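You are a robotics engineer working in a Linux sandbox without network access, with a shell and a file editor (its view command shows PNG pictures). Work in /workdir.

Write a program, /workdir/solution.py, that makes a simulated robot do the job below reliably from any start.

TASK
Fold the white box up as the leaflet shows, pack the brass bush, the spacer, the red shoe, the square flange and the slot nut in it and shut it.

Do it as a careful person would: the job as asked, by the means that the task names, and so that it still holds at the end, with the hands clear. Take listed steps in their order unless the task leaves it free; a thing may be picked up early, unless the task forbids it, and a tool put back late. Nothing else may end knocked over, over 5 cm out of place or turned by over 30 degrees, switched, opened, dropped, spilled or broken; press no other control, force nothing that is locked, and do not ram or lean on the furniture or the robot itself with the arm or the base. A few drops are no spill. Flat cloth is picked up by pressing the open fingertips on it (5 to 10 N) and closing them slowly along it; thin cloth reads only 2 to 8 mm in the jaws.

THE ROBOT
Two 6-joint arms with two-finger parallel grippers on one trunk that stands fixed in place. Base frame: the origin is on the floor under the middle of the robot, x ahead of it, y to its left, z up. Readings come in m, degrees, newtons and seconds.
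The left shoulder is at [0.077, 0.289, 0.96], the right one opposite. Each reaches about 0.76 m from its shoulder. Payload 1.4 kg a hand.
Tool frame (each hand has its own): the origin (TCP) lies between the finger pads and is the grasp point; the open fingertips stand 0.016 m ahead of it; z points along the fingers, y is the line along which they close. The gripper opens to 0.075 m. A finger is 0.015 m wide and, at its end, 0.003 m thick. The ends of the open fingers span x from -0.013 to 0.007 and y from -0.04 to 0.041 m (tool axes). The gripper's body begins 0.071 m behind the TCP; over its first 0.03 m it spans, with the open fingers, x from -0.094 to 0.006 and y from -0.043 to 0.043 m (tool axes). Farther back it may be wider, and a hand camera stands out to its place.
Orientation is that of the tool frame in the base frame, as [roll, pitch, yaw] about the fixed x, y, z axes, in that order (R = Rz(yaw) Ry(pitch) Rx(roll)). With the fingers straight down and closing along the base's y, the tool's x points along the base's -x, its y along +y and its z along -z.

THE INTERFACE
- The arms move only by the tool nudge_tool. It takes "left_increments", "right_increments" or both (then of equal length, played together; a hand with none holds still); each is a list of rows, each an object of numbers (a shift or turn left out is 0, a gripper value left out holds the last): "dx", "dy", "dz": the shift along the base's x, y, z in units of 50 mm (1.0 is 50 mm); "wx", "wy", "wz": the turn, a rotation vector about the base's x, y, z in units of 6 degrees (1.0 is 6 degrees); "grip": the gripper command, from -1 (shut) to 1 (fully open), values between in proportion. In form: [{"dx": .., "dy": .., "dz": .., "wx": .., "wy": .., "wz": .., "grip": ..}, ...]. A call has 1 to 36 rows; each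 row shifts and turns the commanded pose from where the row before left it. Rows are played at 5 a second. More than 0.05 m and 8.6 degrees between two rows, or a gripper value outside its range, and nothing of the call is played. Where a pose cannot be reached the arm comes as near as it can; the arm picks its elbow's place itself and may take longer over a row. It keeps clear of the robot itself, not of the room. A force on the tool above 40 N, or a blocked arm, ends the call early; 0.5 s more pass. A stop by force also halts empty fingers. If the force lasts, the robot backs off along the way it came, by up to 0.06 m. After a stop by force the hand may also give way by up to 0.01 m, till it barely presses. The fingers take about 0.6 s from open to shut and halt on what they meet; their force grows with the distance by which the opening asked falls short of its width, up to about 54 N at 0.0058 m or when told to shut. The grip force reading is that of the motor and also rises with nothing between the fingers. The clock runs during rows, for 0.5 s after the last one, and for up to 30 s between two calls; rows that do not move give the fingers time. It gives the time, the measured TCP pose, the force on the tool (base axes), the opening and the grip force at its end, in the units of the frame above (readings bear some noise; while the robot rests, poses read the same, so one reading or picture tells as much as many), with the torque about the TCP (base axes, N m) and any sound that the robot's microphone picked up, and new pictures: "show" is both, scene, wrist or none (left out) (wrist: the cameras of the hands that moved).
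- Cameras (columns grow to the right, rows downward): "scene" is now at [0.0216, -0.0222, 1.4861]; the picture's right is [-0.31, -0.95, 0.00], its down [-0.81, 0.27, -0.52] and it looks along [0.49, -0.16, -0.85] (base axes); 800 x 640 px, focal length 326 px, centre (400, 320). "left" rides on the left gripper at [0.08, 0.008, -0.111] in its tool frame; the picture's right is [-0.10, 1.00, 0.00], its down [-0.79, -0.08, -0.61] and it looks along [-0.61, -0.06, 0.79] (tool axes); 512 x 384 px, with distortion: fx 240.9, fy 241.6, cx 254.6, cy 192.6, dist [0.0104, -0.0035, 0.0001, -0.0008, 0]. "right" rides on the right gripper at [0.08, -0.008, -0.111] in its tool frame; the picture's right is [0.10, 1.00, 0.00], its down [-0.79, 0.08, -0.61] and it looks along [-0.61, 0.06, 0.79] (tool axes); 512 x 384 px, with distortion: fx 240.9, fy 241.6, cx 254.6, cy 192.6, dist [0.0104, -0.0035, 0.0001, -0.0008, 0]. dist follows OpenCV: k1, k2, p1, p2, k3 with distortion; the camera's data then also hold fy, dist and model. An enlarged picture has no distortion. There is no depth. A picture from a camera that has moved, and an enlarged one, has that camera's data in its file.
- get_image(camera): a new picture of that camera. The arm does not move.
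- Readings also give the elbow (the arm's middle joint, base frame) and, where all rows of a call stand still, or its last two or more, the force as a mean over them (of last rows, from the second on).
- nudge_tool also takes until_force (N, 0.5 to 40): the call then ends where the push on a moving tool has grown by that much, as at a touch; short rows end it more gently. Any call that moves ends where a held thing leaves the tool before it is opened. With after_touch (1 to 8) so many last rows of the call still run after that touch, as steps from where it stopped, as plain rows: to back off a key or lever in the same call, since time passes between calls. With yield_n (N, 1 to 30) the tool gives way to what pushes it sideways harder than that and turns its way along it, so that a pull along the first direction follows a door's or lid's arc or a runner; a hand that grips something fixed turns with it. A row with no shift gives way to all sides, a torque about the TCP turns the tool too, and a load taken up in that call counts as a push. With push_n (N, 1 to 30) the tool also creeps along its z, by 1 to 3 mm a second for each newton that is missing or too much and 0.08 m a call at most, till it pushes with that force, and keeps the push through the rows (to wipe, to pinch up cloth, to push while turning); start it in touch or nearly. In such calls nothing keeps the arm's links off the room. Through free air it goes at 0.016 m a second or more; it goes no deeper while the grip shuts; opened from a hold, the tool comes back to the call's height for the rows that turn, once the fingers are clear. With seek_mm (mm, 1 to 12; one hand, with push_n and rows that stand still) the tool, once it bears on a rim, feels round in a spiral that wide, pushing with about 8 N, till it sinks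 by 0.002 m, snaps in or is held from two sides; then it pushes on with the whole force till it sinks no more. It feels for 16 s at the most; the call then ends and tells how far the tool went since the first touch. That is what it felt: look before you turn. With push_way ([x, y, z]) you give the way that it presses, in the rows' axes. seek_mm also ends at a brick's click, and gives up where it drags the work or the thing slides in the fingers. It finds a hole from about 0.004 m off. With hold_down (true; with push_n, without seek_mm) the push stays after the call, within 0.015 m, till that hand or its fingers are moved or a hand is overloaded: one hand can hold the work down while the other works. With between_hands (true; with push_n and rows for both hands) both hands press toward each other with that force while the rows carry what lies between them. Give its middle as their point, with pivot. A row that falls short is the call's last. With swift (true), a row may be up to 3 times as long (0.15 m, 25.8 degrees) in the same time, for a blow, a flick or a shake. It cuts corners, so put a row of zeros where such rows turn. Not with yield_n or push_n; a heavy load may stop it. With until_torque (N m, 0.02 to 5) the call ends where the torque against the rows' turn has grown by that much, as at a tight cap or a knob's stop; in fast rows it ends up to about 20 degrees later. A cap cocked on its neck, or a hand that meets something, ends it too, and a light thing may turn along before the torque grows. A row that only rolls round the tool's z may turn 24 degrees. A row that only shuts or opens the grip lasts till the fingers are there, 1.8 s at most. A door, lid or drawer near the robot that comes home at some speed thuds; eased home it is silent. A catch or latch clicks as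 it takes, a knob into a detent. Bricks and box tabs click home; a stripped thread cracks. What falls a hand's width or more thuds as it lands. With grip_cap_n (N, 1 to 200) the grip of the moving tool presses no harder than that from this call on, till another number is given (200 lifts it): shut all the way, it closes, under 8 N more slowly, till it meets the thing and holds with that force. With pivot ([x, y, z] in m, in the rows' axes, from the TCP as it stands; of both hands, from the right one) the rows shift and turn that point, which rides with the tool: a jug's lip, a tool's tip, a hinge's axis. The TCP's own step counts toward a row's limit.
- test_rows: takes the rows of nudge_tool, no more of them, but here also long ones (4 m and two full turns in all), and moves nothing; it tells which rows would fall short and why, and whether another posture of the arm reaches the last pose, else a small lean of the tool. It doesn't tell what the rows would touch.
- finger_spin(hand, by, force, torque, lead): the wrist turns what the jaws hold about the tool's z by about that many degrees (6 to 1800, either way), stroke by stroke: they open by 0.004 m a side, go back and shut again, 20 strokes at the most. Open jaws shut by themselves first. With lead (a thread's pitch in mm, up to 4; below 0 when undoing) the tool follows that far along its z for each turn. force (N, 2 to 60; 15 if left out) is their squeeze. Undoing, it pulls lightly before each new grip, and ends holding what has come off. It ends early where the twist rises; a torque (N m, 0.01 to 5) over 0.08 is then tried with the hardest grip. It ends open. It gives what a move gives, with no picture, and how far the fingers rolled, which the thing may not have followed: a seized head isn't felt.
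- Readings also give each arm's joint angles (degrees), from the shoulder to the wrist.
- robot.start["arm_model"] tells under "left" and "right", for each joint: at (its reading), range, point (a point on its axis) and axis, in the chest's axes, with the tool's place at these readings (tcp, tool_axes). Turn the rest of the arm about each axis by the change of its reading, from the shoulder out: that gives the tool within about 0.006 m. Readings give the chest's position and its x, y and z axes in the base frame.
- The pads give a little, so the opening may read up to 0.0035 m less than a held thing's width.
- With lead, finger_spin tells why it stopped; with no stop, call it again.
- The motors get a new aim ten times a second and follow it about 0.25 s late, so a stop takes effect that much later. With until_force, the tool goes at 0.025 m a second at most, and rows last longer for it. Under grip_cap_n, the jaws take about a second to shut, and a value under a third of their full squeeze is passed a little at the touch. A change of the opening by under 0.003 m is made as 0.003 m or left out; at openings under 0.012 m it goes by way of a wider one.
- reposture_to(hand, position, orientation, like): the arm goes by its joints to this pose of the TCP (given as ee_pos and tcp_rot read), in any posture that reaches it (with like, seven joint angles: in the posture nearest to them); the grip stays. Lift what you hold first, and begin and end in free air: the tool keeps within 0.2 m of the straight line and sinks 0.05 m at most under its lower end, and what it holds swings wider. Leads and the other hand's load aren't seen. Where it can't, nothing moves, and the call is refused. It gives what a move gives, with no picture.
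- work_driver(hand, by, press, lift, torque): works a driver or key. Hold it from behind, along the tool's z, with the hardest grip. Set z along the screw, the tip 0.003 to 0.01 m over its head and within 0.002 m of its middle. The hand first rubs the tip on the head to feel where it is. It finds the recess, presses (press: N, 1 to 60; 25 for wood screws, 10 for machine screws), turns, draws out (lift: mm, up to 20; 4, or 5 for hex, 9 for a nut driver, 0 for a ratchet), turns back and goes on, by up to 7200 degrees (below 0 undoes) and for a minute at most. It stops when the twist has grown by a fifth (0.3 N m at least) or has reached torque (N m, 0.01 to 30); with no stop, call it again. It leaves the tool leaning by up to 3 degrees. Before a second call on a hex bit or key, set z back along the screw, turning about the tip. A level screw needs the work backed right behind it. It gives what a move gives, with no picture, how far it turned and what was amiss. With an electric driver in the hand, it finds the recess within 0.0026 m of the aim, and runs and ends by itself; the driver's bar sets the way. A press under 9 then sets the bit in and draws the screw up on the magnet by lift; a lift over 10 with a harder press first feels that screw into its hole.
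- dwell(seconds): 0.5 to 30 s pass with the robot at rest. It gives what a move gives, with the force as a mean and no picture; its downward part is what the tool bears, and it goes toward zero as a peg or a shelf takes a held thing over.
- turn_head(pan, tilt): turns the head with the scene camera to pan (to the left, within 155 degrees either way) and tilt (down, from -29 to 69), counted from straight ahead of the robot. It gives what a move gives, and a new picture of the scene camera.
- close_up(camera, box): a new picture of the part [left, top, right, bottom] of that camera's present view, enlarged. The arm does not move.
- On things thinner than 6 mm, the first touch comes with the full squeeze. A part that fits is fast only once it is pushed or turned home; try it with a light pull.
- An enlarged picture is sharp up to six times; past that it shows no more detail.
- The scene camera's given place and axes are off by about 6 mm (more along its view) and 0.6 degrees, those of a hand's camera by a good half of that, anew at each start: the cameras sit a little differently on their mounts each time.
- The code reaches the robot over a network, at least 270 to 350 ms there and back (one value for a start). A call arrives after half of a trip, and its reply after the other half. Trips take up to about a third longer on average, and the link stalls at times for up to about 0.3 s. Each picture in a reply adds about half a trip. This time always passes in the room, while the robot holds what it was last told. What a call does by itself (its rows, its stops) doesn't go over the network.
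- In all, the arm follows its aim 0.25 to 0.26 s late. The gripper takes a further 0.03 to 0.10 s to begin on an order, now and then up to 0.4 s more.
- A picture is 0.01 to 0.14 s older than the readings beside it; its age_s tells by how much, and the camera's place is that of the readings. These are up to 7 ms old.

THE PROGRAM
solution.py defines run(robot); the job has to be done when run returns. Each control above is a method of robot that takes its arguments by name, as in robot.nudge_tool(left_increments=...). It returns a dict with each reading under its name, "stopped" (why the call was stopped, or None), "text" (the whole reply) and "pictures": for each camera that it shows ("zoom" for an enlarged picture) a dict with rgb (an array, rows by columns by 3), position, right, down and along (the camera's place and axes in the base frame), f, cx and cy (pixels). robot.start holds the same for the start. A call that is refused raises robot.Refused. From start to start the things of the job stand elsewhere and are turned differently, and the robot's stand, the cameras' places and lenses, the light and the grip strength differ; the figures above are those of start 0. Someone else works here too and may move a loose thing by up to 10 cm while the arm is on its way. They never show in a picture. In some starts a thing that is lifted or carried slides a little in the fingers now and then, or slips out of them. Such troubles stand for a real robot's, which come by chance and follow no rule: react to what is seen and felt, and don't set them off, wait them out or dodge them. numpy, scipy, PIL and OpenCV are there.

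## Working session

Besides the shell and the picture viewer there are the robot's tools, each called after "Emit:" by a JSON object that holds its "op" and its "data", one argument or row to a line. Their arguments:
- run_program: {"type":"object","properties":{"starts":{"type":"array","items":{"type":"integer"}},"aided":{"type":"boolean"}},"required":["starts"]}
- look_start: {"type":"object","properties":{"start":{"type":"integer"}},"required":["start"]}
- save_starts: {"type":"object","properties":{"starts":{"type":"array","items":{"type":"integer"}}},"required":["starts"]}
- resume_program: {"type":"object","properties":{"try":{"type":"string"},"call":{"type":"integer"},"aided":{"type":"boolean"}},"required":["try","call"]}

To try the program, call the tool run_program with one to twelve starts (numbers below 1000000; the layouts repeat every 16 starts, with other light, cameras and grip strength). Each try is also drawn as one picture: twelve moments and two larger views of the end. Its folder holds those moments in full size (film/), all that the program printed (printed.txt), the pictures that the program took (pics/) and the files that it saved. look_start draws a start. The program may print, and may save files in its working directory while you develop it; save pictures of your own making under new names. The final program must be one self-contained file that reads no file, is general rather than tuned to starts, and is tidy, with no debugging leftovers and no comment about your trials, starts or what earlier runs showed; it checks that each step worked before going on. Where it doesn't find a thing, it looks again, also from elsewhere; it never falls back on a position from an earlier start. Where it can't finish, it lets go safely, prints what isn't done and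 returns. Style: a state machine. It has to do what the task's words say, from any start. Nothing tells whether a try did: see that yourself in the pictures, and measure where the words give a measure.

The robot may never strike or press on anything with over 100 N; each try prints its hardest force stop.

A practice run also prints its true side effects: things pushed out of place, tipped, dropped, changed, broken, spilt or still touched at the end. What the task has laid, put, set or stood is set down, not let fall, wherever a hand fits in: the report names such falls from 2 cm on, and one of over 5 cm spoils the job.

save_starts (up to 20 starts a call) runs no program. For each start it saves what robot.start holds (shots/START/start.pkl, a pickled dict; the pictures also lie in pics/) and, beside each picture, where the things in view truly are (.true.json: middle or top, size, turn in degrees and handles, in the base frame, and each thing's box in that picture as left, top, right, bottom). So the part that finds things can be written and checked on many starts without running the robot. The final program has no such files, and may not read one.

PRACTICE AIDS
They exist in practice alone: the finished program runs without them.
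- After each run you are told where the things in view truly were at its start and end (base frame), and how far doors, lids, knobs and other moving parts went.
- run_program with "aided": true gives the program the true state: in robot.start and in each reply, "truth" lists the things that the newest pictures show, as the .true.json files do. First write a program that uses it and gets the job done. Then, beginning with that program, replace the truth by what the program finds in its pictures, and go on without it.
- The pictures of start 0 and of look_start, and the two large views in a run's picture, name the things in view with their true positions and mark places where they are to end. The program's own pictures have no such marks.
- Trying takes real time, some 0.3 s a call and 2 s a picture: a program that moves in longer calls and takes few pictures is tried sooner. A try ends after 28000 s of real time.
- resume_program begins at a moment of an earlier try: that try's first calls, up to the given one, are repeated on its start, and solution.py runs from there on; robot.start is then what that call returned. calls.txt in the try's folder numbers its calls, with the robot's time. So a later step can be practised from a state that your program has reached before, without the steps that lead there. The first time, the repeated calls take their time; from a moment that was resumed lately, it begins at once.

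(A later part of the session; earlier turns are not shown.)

```bash
cd /workdir; cat dev/src/a_base.py dev/src/b_box.py
```

```text
"""Folds the white mailer box, packs five parts in it and shuts it.

The box frame has its origin on the table under the middle of the floor, Y toward the front wall and
Z up. Places in it are given in millimetres, places in the base frame in metres, angles in degrees.
"""
import contextlib
import functools
import itertools
import re
from collections import Counter, namedtuple

import cv2
import numpy as np
from scipy.ndimage import gaussian_filter, map_coordinates
from scipy.optimize import least_squares
from scipy.spatial import ConvexHull
from scipy.spatial.transform import Rotation

X, Y, Z = np.eye(3)


class Setback(Exception):
    """A step did not work; it may be tried again."""


class Slip(Setback):
    """The jaws have lost their hold."""


# ---------------------------------------------------------------------------------------- geometry

def vec(*values):
    return np.array(values, float)


def unit(v):
    return v / np.linalg.norm(v)


def sin(degrees):
    return np.sin(np.radians(degrees))


def cos(degrees):
    return np.cos(np.radians(degrees))


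def wrap(degrees, period=360):
    return (degrees + period / 2) % period - period / 2


def skew(v):
    return np.array([[0, -v[2], v[1]], [v[2], 0, -v[0]], [-v[1], v[0], 0]])


def exp_rot(v):
    return cv2.Rodrigues(np.array(v, float))[0]


def log_rot(R):
    return Rotation.from_matrix(R).as_rotvec()


def turn(axis, degrees):
    return exp_rot(axis * np.radians(degrees))


def tilt(toward, degrees):
    """The turn that swings hanging fingers toward a level direction."""
    return turn(np.cross(toward, Z), degrees)


def hanging(x_axis):
    """Tool orientation with the fingers straight down."""
    return np.c_[x_axis, np.cross(-Z, x_axis), -Z]


def ahead(lean):
    """Tool orientation with the jaws along Y and the fingers leaning toward X."""
    return tilt(X, lean) @ hanging(-X)


def corners(xs, ys, zs):
    return np.array([(x, y, z) for x in xs for y in ys for z in zs], float)


# -------------------------------------------------------------------------------------------- arms

OPEN = 75

# A tool pose in the base frame, the opening in mm (None keeps it) and the wrench that the tool exerts.
Way = namedtuple("Way", "p R gap load", defaults=(None, np.zeros(6)))


def between(start, goal, share):
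    return Way(start.p + share * (goal.p - start.p), exp_rot(share * log_rot(goal.R @ start.R.T)) @ start.R,
               goal.gap, start.load + share * (goal.load - start.load))


def fingertip(R, y=0.0):
    """The lowest point of a finger's end (tool axes, mm) at the place y along the jaws."""
    return vec(np.clip(-40 * R[2, 0], -6, 6), y, 16)


def hand_hulls(gap):
    """Convex pieces of a hand (tool axes, mm): two fingers, rail, motor and camera."""
    sections = ((16, -6, 6.5, 0, 3), (-35, -53, 7, 1, 17), (-54, -95, 7.5, 2, 24), (-72, -95, 7.5, 2, 27))
    fingers = [np.vstack([corners((x0, x1), (side * (gap / 2 + y0), side * (gap / 2 + y1)), (z,))
                          for z, x0, x1, y0, y1 in sections]) for side in (1, -1)]
    return fingers + [corners((-95, 8), (-43, 43), (-92, -65)), corners((-74, -14), (-30, 30), (-190, -92)),
                      corners((-14, 95), (-20, 20), (-132, -100))]


def clearance(way, points):
    """About how many millimetres the hand stays away from points."""
    local = np.c_[1000 * (points - way.p) @ way.R, np.ones(len(points))]
    return min((local @ ConvexHull(hull).equations.T).max(1).min() for hull in hand_hulls(way.gap))


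class Arm:
    """Kinematics of one arm, a fitted model of how it differs from its readings, and its command."""

    JOINTS = [0, 1, 3, 4, 5, 6]
    STIFFNESS = vec(320, 360, 320, 16, 14, 10)
    FLEX = vec(1, 1, 1, 12, 12, 12) / 1000
    SEED = vec(20, 20, 100, 50, 90, 0)

    def __init__(self, name, start):
        model, chest = start["arm_model"][name], vec(*start["chest position"])
        self.name = name
        self.zero, self.range, self.points, axes = (
            np.array(model[key], float)[self.JOINTS] for key in ("at", "range", "point", "axis"))
        self.points += chest
        self.axes = axes / np.linalg.norm(axes, axis=1)[:, None]
        self.tcp = model["tcp"] + chest
        self.tool = Rotation.from_matrix(np.transpose(model["tool_axes"])).as_matrix()
        self.errors = np.zeros(24)
        self.lessons = []
        self.trim = np.zeros(3)
        self.adrift = False
        self.update(start)
        self.yield_command()

    def update(self, reply):
        self.q = vec(*reply[self.name + "_joint angles"])[self.JOINTS]
        self.gap = 1000 * reply[self.name + "_finger_gap"]
        self.read = (vec(*reply[self.name + "_ee_pos"]),
                     Rotation.from_euler("xyz", reply[self.name + "_tcp_rot"], degrees=True).as_matrix())

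    def yield_command(self):
        """Takes the present pose as the commanded one, as the robot does after a stop."""
        self.command, self.aim = self.read, self.pose()

    def pose(self):
        error = self.error(self.q)
        return Way(self.read[0] + error[3:], exp_rot(error[:3]) @ self.read[1])

    def chain(self, q):
        R, t, points, axes = np.eye(3), np.zeros(3), [], []
        for point, axis, angle in zip(self.points, self.axes, np.radians(q - self.zero)):
            points.append(R @ point + t)
            axes.append(R @ axis)
            step = exp_rot(axes[-1] * angle)
            R, t = step @ R, step @ (t - points[-1]) + points[-1]
        p, points, axes = R @ self.tcp + t, np.array(points), np.array(axes)
        return p, R @ self.tool, points, np.vstack([np.cross(axes, p - points).T, axes.T])

    def solve(self, p, R, q=SEED):
        """Joint angles for a pose as read, and whether they reach it."""
        weight = vec(1, 1, 1, 0.2, 0.2, 0.2)
        for _ in range(60):
            now_p, now_R, _, J = self.chain(q)
            miss = weight * np.r_[p - now_p, log_rot(R @ now_R.T)]
            if np.linalg.norm(miss) < 1e-4:
                break
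            J = J * weight[:, None]
            step = np.degrees(J.T @ np.linalg.solve(J @ J.T + 1e-4 * np.eye(6), miss))
            q, before = np.clip(q + step * min(1, 20 / np.abs(step).max()), *self.range.T), q
            if np.abs(q - before).max() < 1e-2:
                break
        return q, np.linalg.norm(miss) < 1e-3

    def basis(self, q):
        """Turn and shift of the hand per unit of joint offset, sag, shoulder error and camera mount."""
        p, R, points, J = self.chain(q)
        masses = ((1, 1.3, points[1:3].mean(0)), (2, 1.0, points[2:4].mean(0)), (3, 0.45, points[4]),
                  (4, 0.4, points[5]), (5, 0.7, p + R @ vec(-0.04, 0, -0.09)))
        gravity = [sum(-9.8 * mass * (at - points[j]) @ np.cross(Z, J[3:, j]) for link, mass, at in masses
                       if link >= j) for j in range(6)]
        J, one, none = np.roll(J, 3, 0), np.eye(3), np.zeros((3, 3))
        return np.hstack([J * 0.03, J * gravity * [0, 0.001, 0.001, 0.008, 0.008, 0.008],
                          np.vstack([one, -skew(p - self.points[0])]) * 0.012, np.vstack([none, one]) * 0.008,
                          np.vstack([R, skew(R @ vec(0.08, 0, -0.111)) @ R]) * 0.006, np.vstack([none, R]) * 0.005])

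    def error(self, q):
        return self.basis(q)[:, :18] @ self.errors[:18]

    def learn(self, rows, misses):
        """Refits the error model with more measurements, each scaled by its uncertainty."""
        self.lessons.append((rows, rows @ self.errors + misses))
        A, b = (np.concatenate(part) for part in zip(*self.lessons))
        self.errors = np.linalg.solve(A.T @ A + np.eye(len(self.errors)), A.T @ b)

    def finger(self, y=0.0):
        """Where a fingertip is, with the links bent by their load."""
        hand = self.pose()
        lever, flex = hand.R @ fingertip(hand.R, y) / 1000, self.chain(self.q)[3] @ (self.FLEX * self.torques())
        return hand.p + lever - flex[:3] - np.cross(flex[3:], lever)

    def feel(self, height, y=0.0):
        """Learns from a fingertip that is pressed on something of known height."""
        tip = self.finger(y)
        row = np.r_[np.cross(tip - self.read[0], Z), Z] @ self.basis(self.q) * (np.arange(24) < 18)
        if abs(height - tip[2]) < 0.008:
            self.learn(row[None] / 0.001, vec(height - tip[2]) / 0.001)

    def order(self, way, q=SEED):
        """The pose to command so that the tool truly stands at a way and exerts its load, the joints, their room."""
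        for _ in range(2):
            error = self.error(q)
            p, R = way.p - error[3:], exp_rot(-error[:3]) @ way.R
            q, reached = self.solve(p, R, q)
        now_p, now_R, _, J = self.chain(q)
        wound = q + np.degrees(J.T @ way.load * (1 / self.STIFFNESS + self.FLEX))
        wound_p, wound_R = self.chain(wound)[:2]
        room = min(np.min([q, wound] - self.range[:, 0]), np.min(self.range[:, 1] - [q, wound]), q[2] - 20)
        return (p + self.trim + wound_p - now_p, wound_R @ now_R.T @ R), q, max(room, 0) if reached else -1.0

    def margin(self, ways):
        """The least room in degrees that the joints have at these ways; below zero if out of reach."""
        least, q = 90.0, self.SEED
        for way in ways:
            _, q, room = self.order(way, q)
            least = min(least, room)
            if least < 0:
                break
        return least

    def above(self, way, height):
        """An unloaded way some millimetres over this one, drawn toward the shoulder where reach is short."""
        inward = unit((self.points[0] - way.p) * (1, 1, 0))
        options = [Way(way.p + (Z + share * inward) * height / 1000, way.R, way.gap) for share in (0, 0.15, 0.3, 0.6)]
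        return next((option for option in options if self.margin([option]) > 3), options[-1])

    def torques(self):
        """What the joints exert, from how far they lag behind their command."""
        p, R = self.chain(self.q)[:2]
        wound = self.solve(self.command[0] - self.trim + p - self.read[0], self.command[1] @ self.read[1].T @ R, self.q)[0]
        return self.STIFFNESS * np.radians(wound - self.q)

    def effort(self):
        """The force that the tool exerts."""
        J, weight = self.chain(self.q)[3], 1 / vec(0.8, 1.0, 0.8, 0.15, 0.12, 0.1)
        return np.linalg.lstsq(J[:3].T * weight[:, None], self.torques() * weight, rcond=None)[0]


# --------------------------------------------------------------------------------------------- box

CARD, WALL, LID = 2.8, 49.3, 153.1
Panel = namedtuple("Panel", "parent hinge out outline")


def make_panels():
    """The flat blank: each panel's parent, a point of its crease, the way it sticks out, its outline."""
    def both(half):
        return half + [(-x, y) for x, y in half[::-1]]

    panels = {
        "floor": (None, (0, 0), Y, both([(86.5, -81.5), (86.5, 81.5)])),
        "front": ("floor", (0, 81.5), Y, both([(87, 81.5), (87, 130.7)])),
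        "top": ("front", (0, 130.7), Y, both([(83.4, 130.7), (83.4, 137.4)])),
        "inner": ("top", (0, 137.4), Y,
                  both([(83.4, 137.4), (81.2, 183.7), (65, 183.7), (63, 186.6), (31, 186.6), (29, 183.7)])),
        "back": ("floor", (0, -81.5), -Y, both([(86.5, -130.9), (86.5, -81.5)])),
        "lid": ("back", (0, -130.9), -Y, both([(82.5, -284), (82.5, -130.9)])),
        "tuck": ("lid", (0, -284), -Y, both([(65.4, -323), (76.4, -284)]))}
    for sign, side in ((1, "far"), (-1, "near")):
        for name, parent, (hinge_x, hinge_y), out, outline in (
                (side, "floor", (86.5, 0), sign * X, [(86.5, -78.5), (135.7, -78.5), (135.7, 78.5), (86.5, 78.5)]),
                (side + " front ear", side, (86.5, 78.5), Y,
                 [(89.7, 78.5), (133.7, 78.5), (133.7, 117.5), (124.3, 137.6), (89.7, 137.6)]),
                (side + " back ear", side, (86.5, -78.5), -Y,
                 [(89.7, -135), (124.3, -135), (133.7, -114.5), (133.7, -78.5), (89.7, -78.5)]),
                (side + " wing", "lid", (82.5, -215), sign * X,
                 [(82.5, -136.5), (82.5, -277), (122.6, -261), (122.6, -181), (114, -165), (106, -153),
                  (98, -145), (90, -139.5)])):
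            panels[name] = (parent, (sign * hinge_x, hinge_y), out, [(sign * x, y) for x, y in outline][::sign])
    return {name: Panel(parent, vec(*hinge, CARD / 2), out, np.array(outline, "f4"))
            for name, (parent, hinge, out, outline) in panels.items()}


def make_rim(step=3):
    """Points on the panels' outlines: panel number, place, outward normal and whether the card is cut there."""
    slots = [np.array([(x - 18, 72.4), (x - 18, 76.7), (x + 18, 76.7), (x + 18, 72.4)], "f4") for x in (47, -47)]
    rim = []
    for number, outline in [*enumerate(panel.outline for panel in PANELS.values()), *((0, slot) for slot in slots)]:
        for a, b in zip(outline, np.roll(outline, -1, 0)):
            count = int(np.linalg.norm(b - a) / step)
            normal = unit(b - a)[::-1] * (1, -1)
            for k in range(count):
                point = a + (b - a) * (k + 0.5) / count
                beyond = tuple(map(float, point + 0.6 * normal))
                cut = any(outline is slot for slot in slots) or all(
                    cv2.pointPolygonTest(panel.outline, beyond, False) < 0 for panel in PANELS.values())
                rim.append((number, *point, *normal, cut))
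    rim = np.array(rim)
    flat = np.zeros((len(rim), 1))
    return rim[:, 0].astype(int), np.c_[rim[:, 1:3], flat + CARD / 2], np.c_[rim[:, 3:5], flat], rim[:, 5] > 0


def make_chart():
    """The number of the panel at each millimetre of the flat blank, 255 beside it."""
    chart = np.full((700, 700), 255, "u1")
    for number, panel in enumerate(PANELS.values()):
        cv2.fillPoly(chart, [((panel.outline + 350) * 16).astype("i4")], number, shift=4)
    return chart


PANELS = make_panels()
RIM_PANEL, RIM_POINT, RIM_NORMAL, RIM_CUT = make_rim()
CHART = make_chart()

# How a flap is bent: where on its crease, the way it sticks out, its length, how far behind the crease a finger may
# stand, the pull that keeps this finger there, the angle and force of the last press, and the angle to be kept.
Flap = namedtuple("Flap", "hinge out length room brace peak press enough")
FLAPS = {"top": Flap(PANELS["top"].hinge, Y, 53, 44, 4, 150, 6, 62),
         "tuck": Flap(PANELS["tuck"].hinge, -Y, 39, 49, 1, 122, 0, 46),
         **{side: Flap(PANELS[side].hinge - 50 * Y, PANELS[side].out, WALL, 59, 4, 165, 20, 84) for side in ("far", "near")},
         **{wing: Flap(PANELS[wing].hinge - 5 * Y, PANELS[wing].out, 40.1, 50, 1, 174, 14, 94)
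            for wing in ("far wing", "near wing")}}
LID_FLAPS = "far wing", "near wing", "tuck"


def set_after(peak):
    """The angle that a crease keeps after it was bent this far."""
    return 0.6 * max(peak - 15, 0)


class Box:
    """Where the box stands and how far each crease is bent."""

    def __init__(self, x, y, yaw, table, angles=None):
        self.origin, self.yaw, self.R = vec(x, y, table), yaw, turn(Z, yaw)
        self.angles = dict(angles or dict.fromkeys(PANELS, 0.0))

    def changed(self, shift=(0, 0, 0), **angles):
        return Box(*(self.origin[:2] + shift[:2]), self.yaw + shift[2], self.origin[2], {**self.angles, **angles})

    def moved(self, pivot, shift, spin):
        """The box shifted and turned about one of its points."""
        turned = self.changed((0, 0, spin))
        return turned.changed((*(self.place(pivot) + shift - turned.place(pivot))[:2], 0))

    def slope(self, name):
        """How far a flap is bent; the top counts as one with the inner wall, and the back with the lid."""
        return self.angles[name] + self.angles[{"top": "inner", "back": "lid"}.get(name, "floor")]

    def place(self, point):
        return self.origin + point @ self.R.T / 1000

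    def local(self, p):
        return 1000 * (p - self.origin) @ self.R

    def way(self, point, R, tip, force=np.zeros(3), gap=None):
        """The way that puts a point of the tool (tip) on a point of the box and exerts a force there."""
        R, force = self.R @ R, self.R @ force
        lever = R @ tip / 1000
        return Way(self.place(point) - lever, R, gap, np.r_[force, np.cross(lever, force)])

    def frames(self):
        """For each panel the turn and shift from the flat blank to its present place in the box frame."""
        frames = {None: (np.eye(3), np.zeros(3))}
        for name, panel in PANELS.items():
            R, t = frames[panel.parent]
            bend = tilt(panel.out, self.angles[name])
            frames[name] = R @ bend, R @ (panel.hinge - bend @ panel.hinge) + t
        return tuple(np.array(part) for part in zip(*(frames[name] for name in PANELS)))

    def edges(self):
        """The rim points in the box frame."""
        R, t = (part[RIM_PANEL] for part in self.frames())
        return np.einsum("nij,nj->ni", R, RIM_POINT) + t

    def covers(self, eye, targets):
        """For rays from the eye to targets (box frame), the share of the way at which they first meet card."""
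        first = np.full(len(targets), np.inf)
        for number, (R, t) in enumerate(zip(*self.frames())):
            start, along = (eye - t) @ R, (targets - eye) @ R
            share = (CARD / 2 * (1 + np.sign(start[2] - CARD / 2)) - start[2]) / (along[:, 2] + 1e-9)
            column, row = np.clip(np.round(start[:2] + share[:, None] * along[:, :2]) + 350, 0, 699).astype(int).T
            first = np.where((CHART[row, column] == number) & (share > 0), np.minimum(first, share), first)
        return first


# ------------------------------------------------------------------------------------------- parts

class Part(namedtuple("Part", "length width height round slot")):
    """Sizes in mm, whether it is round, and its place in the box."""

    def span(self, across):
        return self.length if across else self.width


PARTS = {"spacer": Part(42, 42, 17, True, (44, -31)),
         "square flange": Part(46, 46, 16, False, (40, 29)),
         "slot nut": Part(32, 30, 20, False, (-1, -35)),
         "brass bush": Part(38, 38, 20, True, (-44, -31)),
         "red shoe": Part(52, 26, 18, False, (-38, 31))}

# The room kept for the other job's things, from the yellow line's front end; the taller ones stand farther back.
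NEIGHBOURS = np.vstack([corners((depth - 0.02, depth, depth + 0.02), np.arange(start, 0.3, 0.02), np.arange(top, 0, -0.02))
                        for depth, start, top in ((0.09, 0.095, 0.025), (0.21, 0.045, 0.045), (0.31, 0.045, 0.125))])

# The middle of a part's foot and the heading of its length.
Spot = namedtuple("Spot", "p yaw")


def crown(name, spot):
    """Points round the top of a part."""
    part, angles = PARTS[name], np.arange(0, 360, 15)
    ring = np.c_[cos(angles), sin(angles)]
    if not part.round:
        ring /= np.abs(ring).max(1, keepdims=True)
    return spot.p + np.c_[ring * (part.length / 2, part.width / 2), np.full(len(ring), part.height)] @ turn(Z, spot.yaw).T / 1000


def grip(place, heading, lean, gap):
    """The way at which the fingers stand on both sides of a part's foot."""
    R = turn(Z, heading) @ ahead(lean)
    middle = R @ vec(0, 0, 8)
    return Way(place + vec(-middle[0], -middle[1], 4.5 - R[2] @ fingertip(R)) / 1000, R, gap)
```

```bash
cd /workdir; cat dev/src/c_vision.py dev/src/d_cell.py dev/src/d_eyes.py
```

```text
# ------------------------------------------------------------------------------------------ vision

def project(camera, points):
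    ray = (points - camera["position"]) @ np.c_[camera["right"], camera["down"], camera["along"]]
    depth = np.maximum(ray[..., 2], 1e-3)
    x, y = ray[..., 0] / depth, ray[..., 1] / depth
    if "dist" in camera:
        k1, k2, p1, p2 = camera["dist"][:4]
        r = np.minimum(x * x + y * y, 4)
        grow = 1 + k1 * r + k2 * r * r
        x, y = x * grow + 2 * p1 * x * y + p2 * (r + 2 * x * x), y * grow + p1 * (r + 2 * y * y) + 2 * p2 * x * y
    return np.stack([camera["cx"] - 0.5 + camera["f"] * x, camera["cy"] - 0.5 + camera.get("fy", camera["f"]) * y], -1)


def corrected(camera, correction, about):
    """The camera turned about a point by the first three numbers and shifted by the last three."""
    R = exp_rot(correction[:3])
    return dict(camera, position=R @ (camera["position"] - about) + about + correction[3:],
                **{axis: R @ camera[axis] for axis in ("right", "down", "along")})


def sample(image, uv):
    return map_coordinates(image, [uv[..., 1], uv[..., 0]], order=1, mode="nearest")


def paint_hull(mask, camera, points):
    ahead = (points - camera["position"]) @ camera["along"] > 0.01
    if ahead.sum() > 2:
        hull = cv2.convexHull(np.clip(project(camera, points[ahead]), -2e4, 2e4).astype("i4"))
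        cv2.fillConvexPoly(mask, hull, 1)


class View:
    """A picture with its camera's best known pose and a mask of what the robot itself hides."""

    def __init__(self, camera, hulls):
        self.camera = camera
        self.white = np.log(gaussian_filter(camera["rgb"][..., 2].astype("f4"), 0.7) + 12)
        hidden = np.zeros(self.white.shape, "u1")
        for hull in hulls:
            paint_hull(hidden, camera, hull)
        self.hidden = cv2.dilate(hidden, np.ones((15, 15), "u1"))
        self.hidden[:4] = self.hidden[-4:] = self.hidden[:, :4] = self.hidden[:, -4:] = 1

    def shows(self, uv):
        return sample(self.hidden, uv) == 0

    def rim(self, box, chosen, outward=0.0):
        """Places of rim points on the faces that are turned to the camera, in the box frame."""
        R, t = (part[RIM_PANEL[chosen]] for part in box.frames())
        points = np.einsum("nij,nj->ni", R, RIM_POINT[chosen] + outward * RIM_NORMAL[chosen]) + t
        facing = np.sign(((box.local(self.camera["position"]) - points) * R[:, :, 2]).sum(1))
        return points + R[:, :, 2] * facing[:, None] * CARD / 2

    def outline(self, box):
        """The rim points at which white card should be seen to end."""
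        eye, every = box.local(self.camera["position"]), np.arange(len(RIM_PANEL))
        points, beyond = self.rim(box, every), self.rim(box, every, 4.0)
        sight = eye - points
        distance = np.linalg.norm(sight, axis=1)
        in_view = (1 - box.covers(eye, points)) * distance < 4
        normal = box.frames()[0][RIM_PANEL, :, 2]
        broad = np.abs((sight * normal).sum(1)) > 0.12 * distance
        cut_shows = RIM_CUT & ((sight * (beyond - points)).sum(1) > 1.4 * distance)
        return every[in_view & broad & (cut_shows | np.isinf(box.covers(eye, beyond)))]

    def contrast(self, box, chosen, width, camera=None):
        """How much whiter the picture is inside than outside at each rim point; nan where it is hidden."""
        inner, outer = (project(camera or self.camera, box.place(self.rim(box, chosen, outward)))
                        for outward in (-width, width))
        step = np.clip(sample(self.white, inner) - sample(self.white, outer), -0.3, 0.3) / 0.3
        return np.where(self.shows(inner) & self.shows(outer), step, np.nan)

    def edges(self, box, camera, reach):
        """The rim points that have an edge within reach (pixels), with that edge's place and normal."""
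        chosen = self.outline(box)
        points, beyond = self.rim(box, chosen), self.rim(box, chosen, 1.0)
        along = np.cross(box.frames()[0][RIM_PANEL[chosen], :, 2], beyond - points)
        uv, uv_along, uv_beyond = (project(camera, box.place(p)) for p in (points, points + along, beyond))
        normal = (uv_along - uv)[:, ::-1] * (1, -1)
        normal *= np.sign(((uv_beyond - uv) * normal).sum(1, keepdims=True)) / (
            np.linalg.norm(normal, axis=1, keepdims=True) + 1e-9)
        offsets = np.arange(-reach - 1, reach + 1.01, 0.5)
        profile = sample(self.white, uv[:, None] + offsets[None, :, None] * normal[:, None])
        drop, offsets = profile[:, :-4] - profile[:, 4:], offsets[2:-2]
        peaks = (drop >= np.roll(drop, 1, 1)) & (drop >= np.roll(drop, -1, 1))
        best = np.argmax(np.minimum(drop, 0.35) * np.exp(-0.5 * (offsets / reach) ** 2) * peaks, 1)
        best = best.clip(1, len(offsets) - 2)
        before, peak, after = (drop[np.arange(len(best)), best + k] for k in (-1, 0, 1))
        offset = offsets[best] + 0.25 * np.clip((before - after) / np.minimum(before - 2 * peak + after, -1e-6), -2, 2)
        found = self.shows(uv) & (peak > 0.08)
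        return chosen[found], (uv + offset[:, None] * normal)[found], normal[found], self.shows(uv).sum()

    def fit(self, model, spread, coarse):
        """Fits numbers of known spread so that model(numbers) = (box, camera) matches the picture's edges.

        Returns the numbers, their information matrix and the share of the outline that matched.
        """
        numbers, width = np.zeros(len(spread)), spread / 2
        chosen, random = self.outline(model(numbers)[0])[::2], np.random.default_rng(0)
        for band in (12, 9, 6, 4) if coarse else ():
            tries = numbers + random.normal(size=(120, len(spread))) * width * (np.arange(120) > 0)[:, None]
            scores = [np.nansum(self.contrast(box, chosen, band, camera)) for box, camera in map(model, tries)]
            best = tries[np.argsort(scores)[-12:]]
            numbers, width = best.mean(0), best.std(0) * 1.1
        for reach in (10, 8, 6, 4, 3, 2):
            chosen, target, normal, expected = self.edges(*model(numbers), reach)
            if len(chosen) < 30:
                return numbers, np.diag(spread ** -2), 0.0

            def misses(scaled):
                box, camera = model(scaled * spread)
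                uv = project(camera, box.place(self.rim(box, chosen)))
                return np.r_[((uv - target) * normal).sum(1), scaled]

            result = least_squares(misses, numbers / spread, loss="cauchy", f_scale=reach / 4, max_nfev=8)
            numbers = result.x * spread
        jacobian = result.jac / spread
        return numbers, jacobian.T @ jacobian, (np.abs(result.fun[:len(chosen)]) < 1.2).sum() / expected


# ------------------------------------------------------------------------------------------ motion

class Cell:
    """The robot: moves along ways and pictures with corrected cameras."""

    def __init__(self, robot):
        self.robot = robot
        self.left, self.right = Arm("left", robot.start), Arm("right", robot.start)
        self.arms = self.left, self.right
        self.scene = robot.start["pictures"]["scene"]
        self.scene_error = np.zeros(6)
        self.clicks = 0
        self.table = self.edge = self.line = None

    def other(self, arm):
        return self.right if arm is self.left else self.left

    def call(self, control, **arguments):
        try:
            reply = getattr(self.robot, control)(**arguments)
        except self.robot.Refused as refusal:
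            raise Setback(f"{control} was refused: {refusal}") from None
        self.clicks += str(reply.get("heard")).count("click")
        if "left_ee_pos" in reply:
            for arm in self.arms:
                arm.update(reply)
        return reply

    def plan(self, courses, step, swing):
        """Commands that take the arms through their ways on straight lines, step (mm) or swing (degrees) at a time."""
        commands, joints = [], {arm: arm.q for arm in courses}
        for number in range(len(next(iter(courses.values())))):
            legs = {arm: ([arm.aim, *ways][number], ways[number]) for arm, ways in courses.items()}
            count = int(0.98 + max(max(0.5, 1000 * np.linalg.norm(goal.p - start.p) / step,
                                       np.degrees(np.linalg.norm(log_rot(goal.R @ start.R.T))) / swing,
                                       np.linalg.norm((goal.load - start.load)[:3]) / 5) for start, goal in legs.values()))
            for share in np.arange(1, count + 1) / count:
                commands.append({})
                for arm, (start, goal) in legs.items():
                    order, joints[arm], room = arm.order(between(start, goal, share), joints[arm])
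                    if room < 0:
                        raise Setback(f"the {arm.name} arm cannot reach far enough")
                    commands[-1][arm] = Way(*order, goal.gap)
        return commands

    def play(self, commands, holding=False, **options):
        """Sends commands as rows. Card that springs out of the jaws ends a call; the rest is then sent anew."""
        while commands:
            last = {arm: Way(*arm.command) for arm in commands[0]}
            rows, owners = {arm: [] for arm in last}, []
            for number, command in enumerate(commands[:30]):
                deltas = {arm: np.r_[(way.p - last[arm].p) / 0.05, np.degrees(log_rot(way.R @ last[arm].R.T)) / 6]
                          for arm, way in command.items()}
                parts = int(1.02 + max(max(np.linalg.norm(delta[:3]), np.linalg.norm(delta[3:]) / 1.4)
                                       for delta in deltas.values()))
                if len(owners) + parts > 36:
                    break
                for arm, way in command.items():
                    row = dict(zip(("dx", "dy", "dz", "wx", "wy", "wz"), map(float, deltas[arm] / parts)))
                    if way.gap is not None:
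                        row["grip"] = float(np.clip(2 * way.gap / OPEN - 1, -1, 1))
                    rows[arm] += [row] * parts
                owners, last = owners + [number] * parts, command
            resting = {arm: (arm.read, arm.command) for arm in self.arms if arm not in rows}
            reply = self.call("nudge_tool", **{arm.name + "_increments": rows[arm] for arm in rows}, **options)
            trouble = reply["stopped"] or "".join(re.findall(r".*(?:reach|commanded pose).*", reply["text"]))
            if not trouble:
                for arm, way in last.items():
                    arm.command = way[:2]
                commands = commands[owners[-1] + 1:]
                continue
            for arm in rows:
                arm.yield_command()
            for holder, (read, pressing) in resting.items():
                holder.command = read
                self.play([{holder: Way(*pressing)}] * 2)
            self.left.adrift = self.right.adrift = True
            row = re.search(r"row (\d+).*left the tool", trouble)
            if not row:
                raise Setback(f"a move was stopped ({trouble})")
            if holding:
                raise Slip("what the jaws held has slipped out")
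            commands = commands[owners[int(row[1]) - 1]:]

    def anchor(self, arm):
        """A stop leaves the commanded pose known only roughly; this sets it anew, in free air."""
        p, R = arm.command
        self.call("reposture_to", hand=arm.name, position=p.tolist(), like=np.insert(arm.q, 2, 0).tolist(),
                  orientation=Rotation.from_matrix(R).as_euler("xyz", degrees=True).tolist())
        arm.adrift = False

    def move(self, arm, ways, step=30, swing=7, rest=0, along=None, **options):
        """Takes an arm through ways, and the other arm at the same time through the ways given as along."""
        courses = {arm: ways, self.other(arm): along} if along else {arm: ways}
        commands = self.plan(courses, step, swing)
        self.play(commands + commands[-1:] * rest, **options)
        for moved, course in courses.items():
            moved.aim = course[-1]._replace(gap=None)
            if not moved.aim.load.any() and np.linalg.norm(moved.read[0] - moved.command[0]) > 0.04:
                moved.yield_command()
                moved.adrift = True
                raise Setback(f"the {moved.name} hand has not followed its command")

    def travel(self, arm, goal, **options):
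        """Swings the joints evenly to a way in free air, high over what stands beyond the yellow line."""
        def heights(way):
            points = way.p + np.vstack(hand_hulls(OPEN)) @ way.R.T / 1000
            beyond = self.line is not None and points[:, 1].max() > self.line + 0.01 and points[:, 0].max() > self.edge + 0.2
            return points[:, 2].min(), self.table + 0.15 if beyond else 0

        _, end, room = arm.order(goal)
        if room < 0:
            raise Setback(f"the {arm.name} arm cannot reach far enough")
        begin, ways = arm.order(arm.aim, arm.q)[1], []
        count = int(np.abs(end - begin).max() / 8) + 1
        for share in np.arange(1, count) / count:
            q = begin + share * (end - begin)
            (p, R), error = arm.chain(q)[:2], arm.error(q)
            way = Way(p + error[3:], exp_rot(error[:3]) @ R, goal.gap)
            low, needed = heights(way)
            dip = max((1 - share) * heights(arm.aim)[0] + share * heights(goal)[0], needed) - low
            raised = arm.above(way, 1000 * dip) if dip > 0.002 else way
            ways.append(raised if arm.order(raised, q)[2] > 0 else way)
        self.move(arm, [*ways, goal], step=40, swing=8, **options)
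        if arm.adrift:
            self.anchor(arm)
        else:
            arm.trim = np.clip(arm.trim + 0.2 * (goal.p - arm.pose().p), -0.006, 0.006)

    def rise(self, arm, height):
        """Takes the load off, then lifts the hand by some millimetres."""
        eased = [arm.aim._replace(load=np.zeros(6))] * 2 if arm.aim.load.any() else []
        self.move(arm, [*eased, arm.above(arm.aim, height)])

    def park(self, arm):
        """Swings the arm out to its side, where it hides nothing from the scene camera."""
        aside = Way(*arm.chain(vec(-45, 0, 95, 72, 90, 0))[:2])
        if np.linalg.norm(arm.aim.p - aside.p) > 0.03:
            self.travel(arm, aside)

    def hulls(self):
        """Convex pieces of both arms in the base frame."""
        cube, pieces = corners(*[(-0.045, 0.045)] * 3), []
        for arm in self.arms:
            hand, joints = arm.pose(), arm.chain(arm.q)[2]
            pieces += [hand.p + hull @ hand.R.T / 1000 for hull in hand_hulls(arm.gap)]
            pieces += [np.vstack([a + cube, b + cube]) for a, b in zip(joints[1:-1], joints[2:])]
        return pieces

    def hand_view(self, arm):
        camera = self.call("get_image", camera=arm.name)["pictures"][arm.name]
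        own, hulls = 9 * self.arms.index(arm), self.hulls()
        return View(corrected(camera, arm.basis(arm.q) @ arm.errors, arm.read[0]),
                    hulls[own:own + 3] + hulls[9 - own:18 - own])

    def scene_view(self, middle=None, radius=0.0):
        """A new picture of the scene camera, or of its part round a point."""
        if middle is None:
            camera = self.call("get_image", camera="scene")["pictures"]["scene"]
        else:
            half = self.scene["f"] * radius / np.linalg.norm(middle - self.scene["position"])
            u, v = project(self.scene, middle)
            window = [float(edge) for edge in (u - half, v - 0.8 * half, u + half, v + 0.8 * half)]
            camera = self.call("close_up", camera="scene", box=window)["pictures"]["zoom"]
        return View(corrected(camera, self.scene_error, self.scene["position"]), self.hulls())

    def face(self, point):
        """Turns the head to a point."""
        ray = point - self.scene["position"]
        pan, down = np.degrees([np.arctan2(ray[1], ray[0]), np.arctan2(-ray[2], np.hypot(*ray[:2]))])
        self.scene = self.call("turn_head", pan=float(pan), tilt=float(min(down, 69)))["pictures"]["scene"]


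# ---------------------------------------------------------------------------------------- looking

class Eyes(Cell):
    """Keeps track of the box and the parts."""

    def __init__(self, robot):
        super().__init__(robot)
        self.box, self.parts, self.measured = None, {}, False

    def check_hand(self, arm):
        view, hand, known = self.hand_view(arm), arm.pose().p, len(arm.lessons)
        spread = np.repeat([0.08, 0.02], 3) / min(1 + known, 5)
        correction, information, match = view.fit(
            lambda numbers: (self.box, corrected(view.camera, numbers, hand)), spread, known < 4)
        if match > 0.6:
            doubt = 4 * np.linalg.inv(information) + np.diag(np.repeat([0.002, 0.0007], 3) ** 2)
            weight = np.linalg.cholesky(np.linalg.inv(doubt)).T
            arm.learn(weight @ arm.basis(arm.q), weight @ correction)
        return correction, match
```

```bash
cd /workdir; cat dev/src/e_job.py
```

```text
# ------------------------------------------------------------------------------------------ skills

class Hands(Eyes):
    """What the hands can do to the box and the parts."""

    carried = None

    def posture(self, arm, options, needs):
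        """The first of the options for which the arm easily reaches all ways that needs(option) gives."""
        margins = []
        for option in options:
            margins.append(arm.margin(needs(option)))
            if margins[-1] > 12:
                return option
        if max(margins) < 0:
            raise Setback(f"the {arm.name} arm cannot reach the box")
        return options[int(np.argmax(margins))]

    def inward(self, arm, lean):
        """Jaws across the box, fingers leaning from the arm's own end of the box toward its middle."""
        own = Y if arm is self.left else -Y
        return tilt(-own, lean) @ hanging(own)

    def approach(self, arm, way):
        """Travels to a way over the box and looks at the box from there."""
        self.travel(arm, way, rest=2, grip_cap_n=200)
        self.locate(arm)

    def calibrate(self, arm, spots):
        """Learns the arm's errors from hand camera pictures of the blank, taken at (x, y, z, orientation)."""
        for *point, R in spots:
            way = self.box.way(vec(*point), R, fingertip(R), gap=OPEN)
            if arm.margin([way]) > 3:
                self.travel(arm, way, rest=2)
                self.check_hand(arm)
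        self.park(arm)

    def hold(self, arm, x, y, push=18):
        """Pins the card to the table with the shut fingers."""
        def way(R, height, push=0):
            return self.box.way(vec(x, y, height), R, fingertip(R), -push * Z, 0)

        options = [tilt(X, ahead) @ self.inward(arm, lean) for lean in (43, 35) for ahead in (0, 12, 24)]
        R = self.posture(arm, options, lambda R: [way(R, 0), way(R, 90)])
        self.approach(arm, way(R, 90))
        self.move(arm, [way(R, 15), way(R, 8), way(R, CARD - 4), way(R, CARD - 4), way(R, CARD - 1, push)])
        if push > 10:
            arm.feel(self.table + CARD / 1000)

    def clamp(self):
        """Holds the box by pinching the front wall with the left hand, one finger standing on the floor."""
        def way(R, height, gap, push=0):
            return self.box.way(vec(0, 78, height), R, fingertip(R), -push * Z, gap)

        arm = self.left
        R = self.posture(arm, [ahead(lean) for lean in (18, 26, 34)], lambda R: [way(R, 0, 0), way(R, 90, 0)])
        self.approach(arm, way(R, 90, 36))
        self.move(arm, [way(R, 35, 36), way(R, 30, 24), way(R, 10, 24), way(R, 8, 0)], rest=4, grip_cap_n=10)
        if not 6 < arm.gap < 14:
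            raise Setback("the front wall is not in the jaws")
        self.move(arm, [way(R, CARD - 1, 0, 3), way(R, CARD - 1, 0, 16)])

    def unclamp(self):
        arm = self.left
        self.move(arm, [arm.aim._replace(gap=24, load=np.zeros(6))], rest=3, grip_cap_n=200)
        self.move(arm, [Way(arm.aim.p + self.box.R @ step / 1000, arm.aim.R) for step in (vec(0, 2, 58), vec(0, 110, 85))])

    def drag(self, pivot, shift, spin):
        """Draws the blank along with the right fingertips: by a shift, and by a turn about one of its points."""
        def way(R, share, height=0, push=0, pull=0):
            box, soon = (self.box.moved(pivot, part * shift, part * spin) for part in (share, share + 0.01))
            spot = vec(0, -240 if spin else -100, CARD - 1 + height)
            force = pull * unit(soon.place(spot) - box.place(spot)) @ box.R - push * Z
            return box.way(spot, R, fingertip(R), force, 0)

        arm = self.right
        options = [turn(Z, heading) @ ahead(lean) for lean in (0, 14, 28) for heading in (0, 25, -25)]
        R = self.posture(arm, options, lambda R: [way(R, share, height) for share in (0, 1) for height in (0, 70)])
        self.travel(arm, way(R, 0, 70))
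        self.move(arm, [way(R, 0, 12), way(R, 0, 0, 3), way(R, 0, 0, 16)], rest=1)
        arm.feel(self.table + CARD / 1000)
        self.move(arm, [way(R, share, 0, 16, 8) for share in np.linspace(0, 1, 9)], step=10, rest=2)
        self.move(arm, [way(R, 1, 0, 16)], rest=1)
        self.rise(arm, 70)

    def rocking(self, flap, R, behind, rock, gap, push=17, height=CARD - 0.5, jaws=None, brace=0):
        """The way at which one finger stands behind a crease and the hand is rocked so that the other is lifted."""
        rocked, foot = tilt(flap.out, rock) @ R, flap.hinge * (1, 1, 0) - behind * flap.out + height * Z
        tip = fingertip(rocked, -np.sign(R[:, 1] @ flap.out) * gap / 2)
        return self.box.way(foot, rocked, tip, -push * Z - brace * flap.out, jaws)

    def curl(self, arm, flap, R, angle):
        """Bends a flap farther with one hand, by one stroke.

        One finger stands on the card behind the crease and the other is drawn against the flap. The hand
        rocks on the standing finger, which lifts the flap by its edge. A flap that is steep enough slides
        on the finger, and the closing jaws take it over.
        """
        length = flap.length
        outer, overhangs = np.sign(R[:, 1] @ flap.out), self.box.place(flap.hinge + length * flap.out)[0] < self.edge - 0.005
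        rock = min(angle - 55, 12) if angle > 55 else -6 if overhangs else -4
        behind = min(OPEN * cos(rock) - 6 - length * cos(angle), flap.room)
        way = functools.partial(self.rocking, flap, R, behind)
        most = min(40, 30 + 2 * angle, np.degrees(np.arcsin(min((length - 14) / behind, 1))))
        most = next((rock for rock in np.arange(most, 14, -3) if arm.margin([way(rock, 60), way(rock, 30)]) > 2), 14)
        self.move(arm, [way(rock, OPEN, 0, height, OPEN) for height in (length * sin(angle) + 25, 14, 5, -4, -4)]
                  + [way(rock, OPEN)], rest=1)
        arm.feel(self.table + CARD / 1000, -outer * OPEN / 2)
        foot, free = (self.box.local(arm.finger(side * OPEN / 2)) for side in (-outer, outer))
        rock, behind = max(rock, np.degrees((free - foot)[2] / OPEN)) + 0.5, (flap.hinge - foot) @ flap.out
        way = functools.partial(self.rocking, flap, R, behind, brace=flap.brace)
        contact, least = length * sin(angle - rock) - behind * sin(rock), max(behind - length + 12, 16)
        touch = min(behind * cos(rock) + length * cos(angle - rock), OPEN)
        with contextlib.suppress(Slip):
            self.move(arm, [way(rock, touch)] * 3 + [way(rock, touch, jaws=touch - (7 if angle < 45 else 3))], rest=3,
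                      grip_cap_n=11 if angle < 15 else 8)
            span = arm.gap - length * cos(angle - rock) if angle < 45 else behind
            rocks = np.linspace(rock, most, 8)[1:]
            lifts = np.minimum((contact + span * sin(rocks)) / length, 1)
            gaps = np.maximum(span * cos(rocks) + length * np.sqrt(1 - lifts ** 2), least)
            stroke = list(zip(rocks, gaps))
            if lifts[-1] > 0.85:
                stroke += [(most, gap) for gap in np.linspace(gaps[-1], least, 5)[1:]]
            stroke = stroke[:1] + [(rock, gap) for rock, gap in stroke[1:] if flap.press
                                   or gap > span * cos(rock) + length * cos(flap.peak - rock)]
            rock, gap = stroke[-1]
            self.move(arm, [way(*step, jaws=step[1] - 6) for step in stroke], rest=1, holding=True)
            if flap.press and behind > 2 - length * cos(flap.peak) and arm.gap < least + 6:
                point = flap.hinge + (length - 12) * (cos(flap.peak) * flap.out + sin(flap.peak) * Z) + CARD / 2 * Z
                self.move(arm, [self.box.way(point, R, fingertip(R, outer * gap / 2), -flap.press * Z)], rest=2, swing=5)
                self.move(arm, [way(rock, gap, 10, brace=0)], swing=5)
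        way = functools.partial(way, brace=0)
        self.move(arm, [way(rock, opening, 8, jaws=opening) for opening in np.arange(OPEN, arm.gap - 1, -12)[::-1]]
                  + [way(rock, OPEN, 0, jaws=OPEN), way(rock, OPEN, 0, height=length + 10)], grip_cap_n=200)

    def sweep(self, arm, flap, R, first):
        """Takes a flap whose edge is up over to its peak with one finger: first by its edge, then by its back."""
        hinge, out, length, R = flap.hinge, flap.out, flap.length, tilt(flap.out, -8) @ R

        def way(angle, push, under=0, clear=0):
            along, behind = cos(angle) * out + sin(angle) * Z, sin(angle) * out - cos(angle) * Z
            radius, against = (length + clear, out) if angle < 90 else (length - 11, behind)
            point = hinge + radius * along + CARD / 2 * behind
            point[2] = np.clip(point[2] - under, -1.5, length - 10) if angle < 90 else point[2]
            return self.box.way(point, R, fingertip(R, np.sign(R[:, 1] @ out) * OPEN / 2), -push * against, OPEN)

        under = max(length * sin(first) - 4, 3)
        self.move(arm, [way(0, 0, -height, 6) for height in (length * sin(first) + 15, 8, 0, -1.5)])
        self.move(arm, [way(angle, 5, under) for angle in np.arange(first - 22, flap.peak, 12).clip(max(first - 10, 0))],
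                  step=15, rest=1)
        self.move(arm, [way(flap.peak, flap.press)], rest=2)
        self.move(arm, [way(angle, 0, 13, 4) for angle in np.linspace(flap.peak - 10, set_after(flap.peak) - 15, 5)])
        self.rise(arm, 55)

    def bend(self, arm, name, options):
        """Works on a flap until it keeps the angle that it needs. Those of the floor are swept over in one go."""
        def way(R, rock, height):
            return self.box.way(flap.hinge + height * Z, tilt(flap.out, rock) @ R, fingertip(R), gap=OPEN)

        flap = FLAPS[name]
        R = self.posture(arm, options, lambda R: [way(R, -8, 0), way(R, 26, 15)])
        for stroke in range(9):
            self.approach(arm, arm.above(way(R, 0, 0), 75))
            angle = self.box.slope(name)
            if angle > flap.enough:
                return
            (self.curl if name in LID_FLAPS or angle < 15 and stroke % 3 < 2 else self.sweep)(arm, flap, R, angle)
        raise Setback(f"the {name} does not stay bent")

    def fold_ear(self, arm, side, end, peak):
        """Takes an ear round with one finger, then pinches it against its side to set the crease."""
        name, lean = f"{side} {end} ear", self.box.angles[side]
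        outward, hinge, flat = PANELS[side].out, PANELS[name].hinge, PANELS[name].out
        root = hinge + 17 * (cos(lean) * outward + sin(lean) * Z)
        inward = cos(lean) * Z - sin(lean) * outward

        def way(R, angle, gap, clear=0, height=0):
            along, behind = cos(angle) * flat + sin(angle) * inward, sin(angle) * flat - cos(angle) * inward
            point = root + 37 * along + (clear + 3 + 4 * sin(angle)) * behind
            point[2] = root[2] + height
            return self.box.way(point, R, fingertip(R, -np.sign(R[:, 1] @ outward) * gap / 2), gap=gap)

        def pinch(R, gap):
            return self.box.way(root - 34 * flat - max(gap - 6, 0) / 2 * outward, R, fingertip(R), gap=gap)

        def upright(R, height):
            point = vec(0, 0, height) + 85 * outward + 45 * flat
            return self.box.way(point, R, fingertip(R, np.sign(R[:, 1] @ outward) * 35), gap=70)

        first = self.box.angles[name]
        options = [tilt(-outward, tip) @ self.inward(arm, lean) for tip in (6, 0, -6) for lean in (40, 30, 45)]
        R = self.posture(arm, options, lambda R: [way(R, first, 0, 18, 65), way(R, first, 0, 18), pinch(R, 0),
                                                  way(R, 90, 70, 10, 65)])
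        self.approach(arm, way(R, first, 0, 18, 65))
        self.move(arm, [way(R, first, 0, 18)] * 2 + [way(R, angle, 0) for angle in np.linspace(first, 60, 7)]
                  + [way(R, 70, gap) for gap in (18, 36, 54, 70, 70)]
                  + [way(R, angle, 70) for angle in (85, 100, 115, 130, 140)], step=15)
        self.move(arm, [pinch(R, CARD + 40 * np.tan(np.radians(180 - peak)))], rest=4)
        self.move(arm, [way(R, angle, 70) for angle in (150, 135, 120, 100, 75)])
        self.rise(arm, 55)
        start = upright(R, 36)
        aside = start.p + self.box.R @ outward * 0.025
        self.move(arm, [start._replace(p=aside + 0.035 * Z), start._replace(p=aside), start, start, start._replace(p=aside)])
        self.rise(arm, 45)
        self.box.angles[name] = set_after(peak)

    def on_lid(self, R, swing, reach, gap=0, push=0, away=0, backing=0):
        """The way at which the right hand's front finger pushes the lid, which has swung up this far with the back."""
        along, behind, back = turn(-X, swing) @ -Y, turn(-X, swing) @ -Z, min(swing, 90)
        edge = PANELS["back"].hinge + WALL * (sin(back) * Z - cos(back) * Y) + LID * along + 2 * behind
        point = edge - (LID - reach) * turn(-X, max(swing, 73)) @ -Y - away * Y
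        point[2] = max(point[2], 8)
        way = self.box.way(point, R, fingertip(R, gap / 2 + 2), -push * behind, gap)
        return way._replace(load=way.load + self.box.way(point, R, fingertip(R, -gap / 2), backing * Y).load)

    def route(self, name, targets):
        """An arm and a grip that can take a part to the first possible of the targets, or None.

        A target is a place and the headings that the hand may have there.
        """
        part, spot, edges = PARTS[name], self.parts[name], self.box.edges()
        others = np.vstack([self.box.place(edges[edges[:, 2] > 8]), vec(self.edge, self.line, self.table) + NEIGHBOURS,
                            *(crown(other, at) for other, at in self.parts.items() if other != name)])

        def best(arm, place, headings, lean, gap, room):
            ways = {heading: grip(place, heading, lean, min(gap, OPEN)) for heading in headings}
            scores = {heading: min(clearance(way, others) - room, 8) for heading, way in ways.items()}
            scores = {heading: min(score, arm.margin([ways[heading], arm.above(ways[heading], 70)]) - 3)
                      for heading, score in scores.items() if score > 0}
            return max((heading for heading in scores if scores[heading] > 0), key=scores.get, default=None)

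        @functools.cache
        def taking(arm, lean, across):
            ray = spot.p - arm.points[0]
            radial = np.degrees(np.arctan2(ray[1], ray[0]))
            headings = radial + vec(0, 25, -25, 50, -50, 75, -75) if part.round else (
                radial + wrap(spot.yaw + across - radial, 180) + vec(0, 180, -180))
            return best(arm, spot.p, headings, lean, part.span(across) + 22, 2)

        for (place, headings), lean, across, arm in itertools.product(
                targets, (21, 28, 35, 41, 47), (0,) if part.round else (0, 90), self.arms):
            heading = taking(arm, lean, across)
            if heading is not None:
                final = best(arm, place, headings, lean, part.span(across) + 8, -1)
                if final is not None:
                    return arm, lean, across, heading, place, final
        return None

    def transfer(self, name, targets):
        """Moves a part to one of the targets; false if none can be reached."""
        route = self.route(name, targets)
        if not route:
            return False
        arm, lean, across, heading, place, final = route
        part, before = PARTS[name], self.parts[name]
        wide = min(part.span(across) + 22, OPEN)
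        self.travel(arm, arm.above(grip(before.p, heading, lean, wide), 70), rest=2, grip_cap_n=200)
        for height in (28, 0):
            spot = self.find_part(name, arm)
            if np.linalg.norm(spot.p - before.p) > 0.025:
                raise Setback(f"the {name} has been moved")
            taking = grip(spot.p, heading + (0 if part.round else wrap(spot.yaw - before.yaw, 90)), lean, wide)
            self.move(arm, [arm.above(taking, height + 25), arm.above(taking, height)], step=15, rest=2)
        self.move(arm, [taking._replace(gap=0)], rest=4)
        if arm.gap < 10:
            raise Setback(f"the {name} is not in the jaws")
        self.carried = arm, taking._replace(gap=None)
        self.move(arm, [arm.above(self.carried[1], 64)], holding=True)
        laying = grip(place, final, lean, None)
        self.travel(arm, arm.above(laying, 64), holding=True)
        self.set_down(arm, laying)
        self.parts[name] = Spot(place, final - across)
        return True

    def set_down(self, arm, way):
        self.move(arm, [arm.above(way, 30), arm.above(way, -1)], step=15, rest=2, holding=True)
        self.carried = None
        self.move(arm, [arm.aim._replace(gap=arm.gap + 10)], rest=3)
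        self.rise(arm, 70)

    def let_go(self):
        """Puts back a part that is still in the jaws, opens the hands and lifts them clear."""
        if self.carried:
            (arm, way), self.carried = self.carried, None
            if arm.gap > 10:
                self.rise(arm, max(1000 * (way.p - arm.aim.p)[2] + 64, 5))
                self.travel(arm, arm.above(way, 64))
                self.set_down(arm, way)
        for arm in self.arms:
            height = 1000 * (arm.aim.p[2] - self.table)
            if height < 150:
                self.move(arm, [arm.aim._replace(gap=arm.gap + 14, load=np.zeros(6))], rest=2, grip_cap_n=200)
                self.rise(arm, max(120 - height, 40))

    def set_aside(self, names, places):
        """Moves one of these parts to the first of the places that is free."""
        for name in names:
            free = [place for place in places if all(
                np.linalg.norm((place - at.p)[:2]) > 0.006 + (PARTS[name].length + PARTS[other].length) / 1900
                for other, at in self.parts.items() if other != name)]
            if self.transfer(name, [(place, (0, -20, 20, -40)) for place in free]):
                return
        raise Setback(f"no hand can move the {names[0]}")
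```

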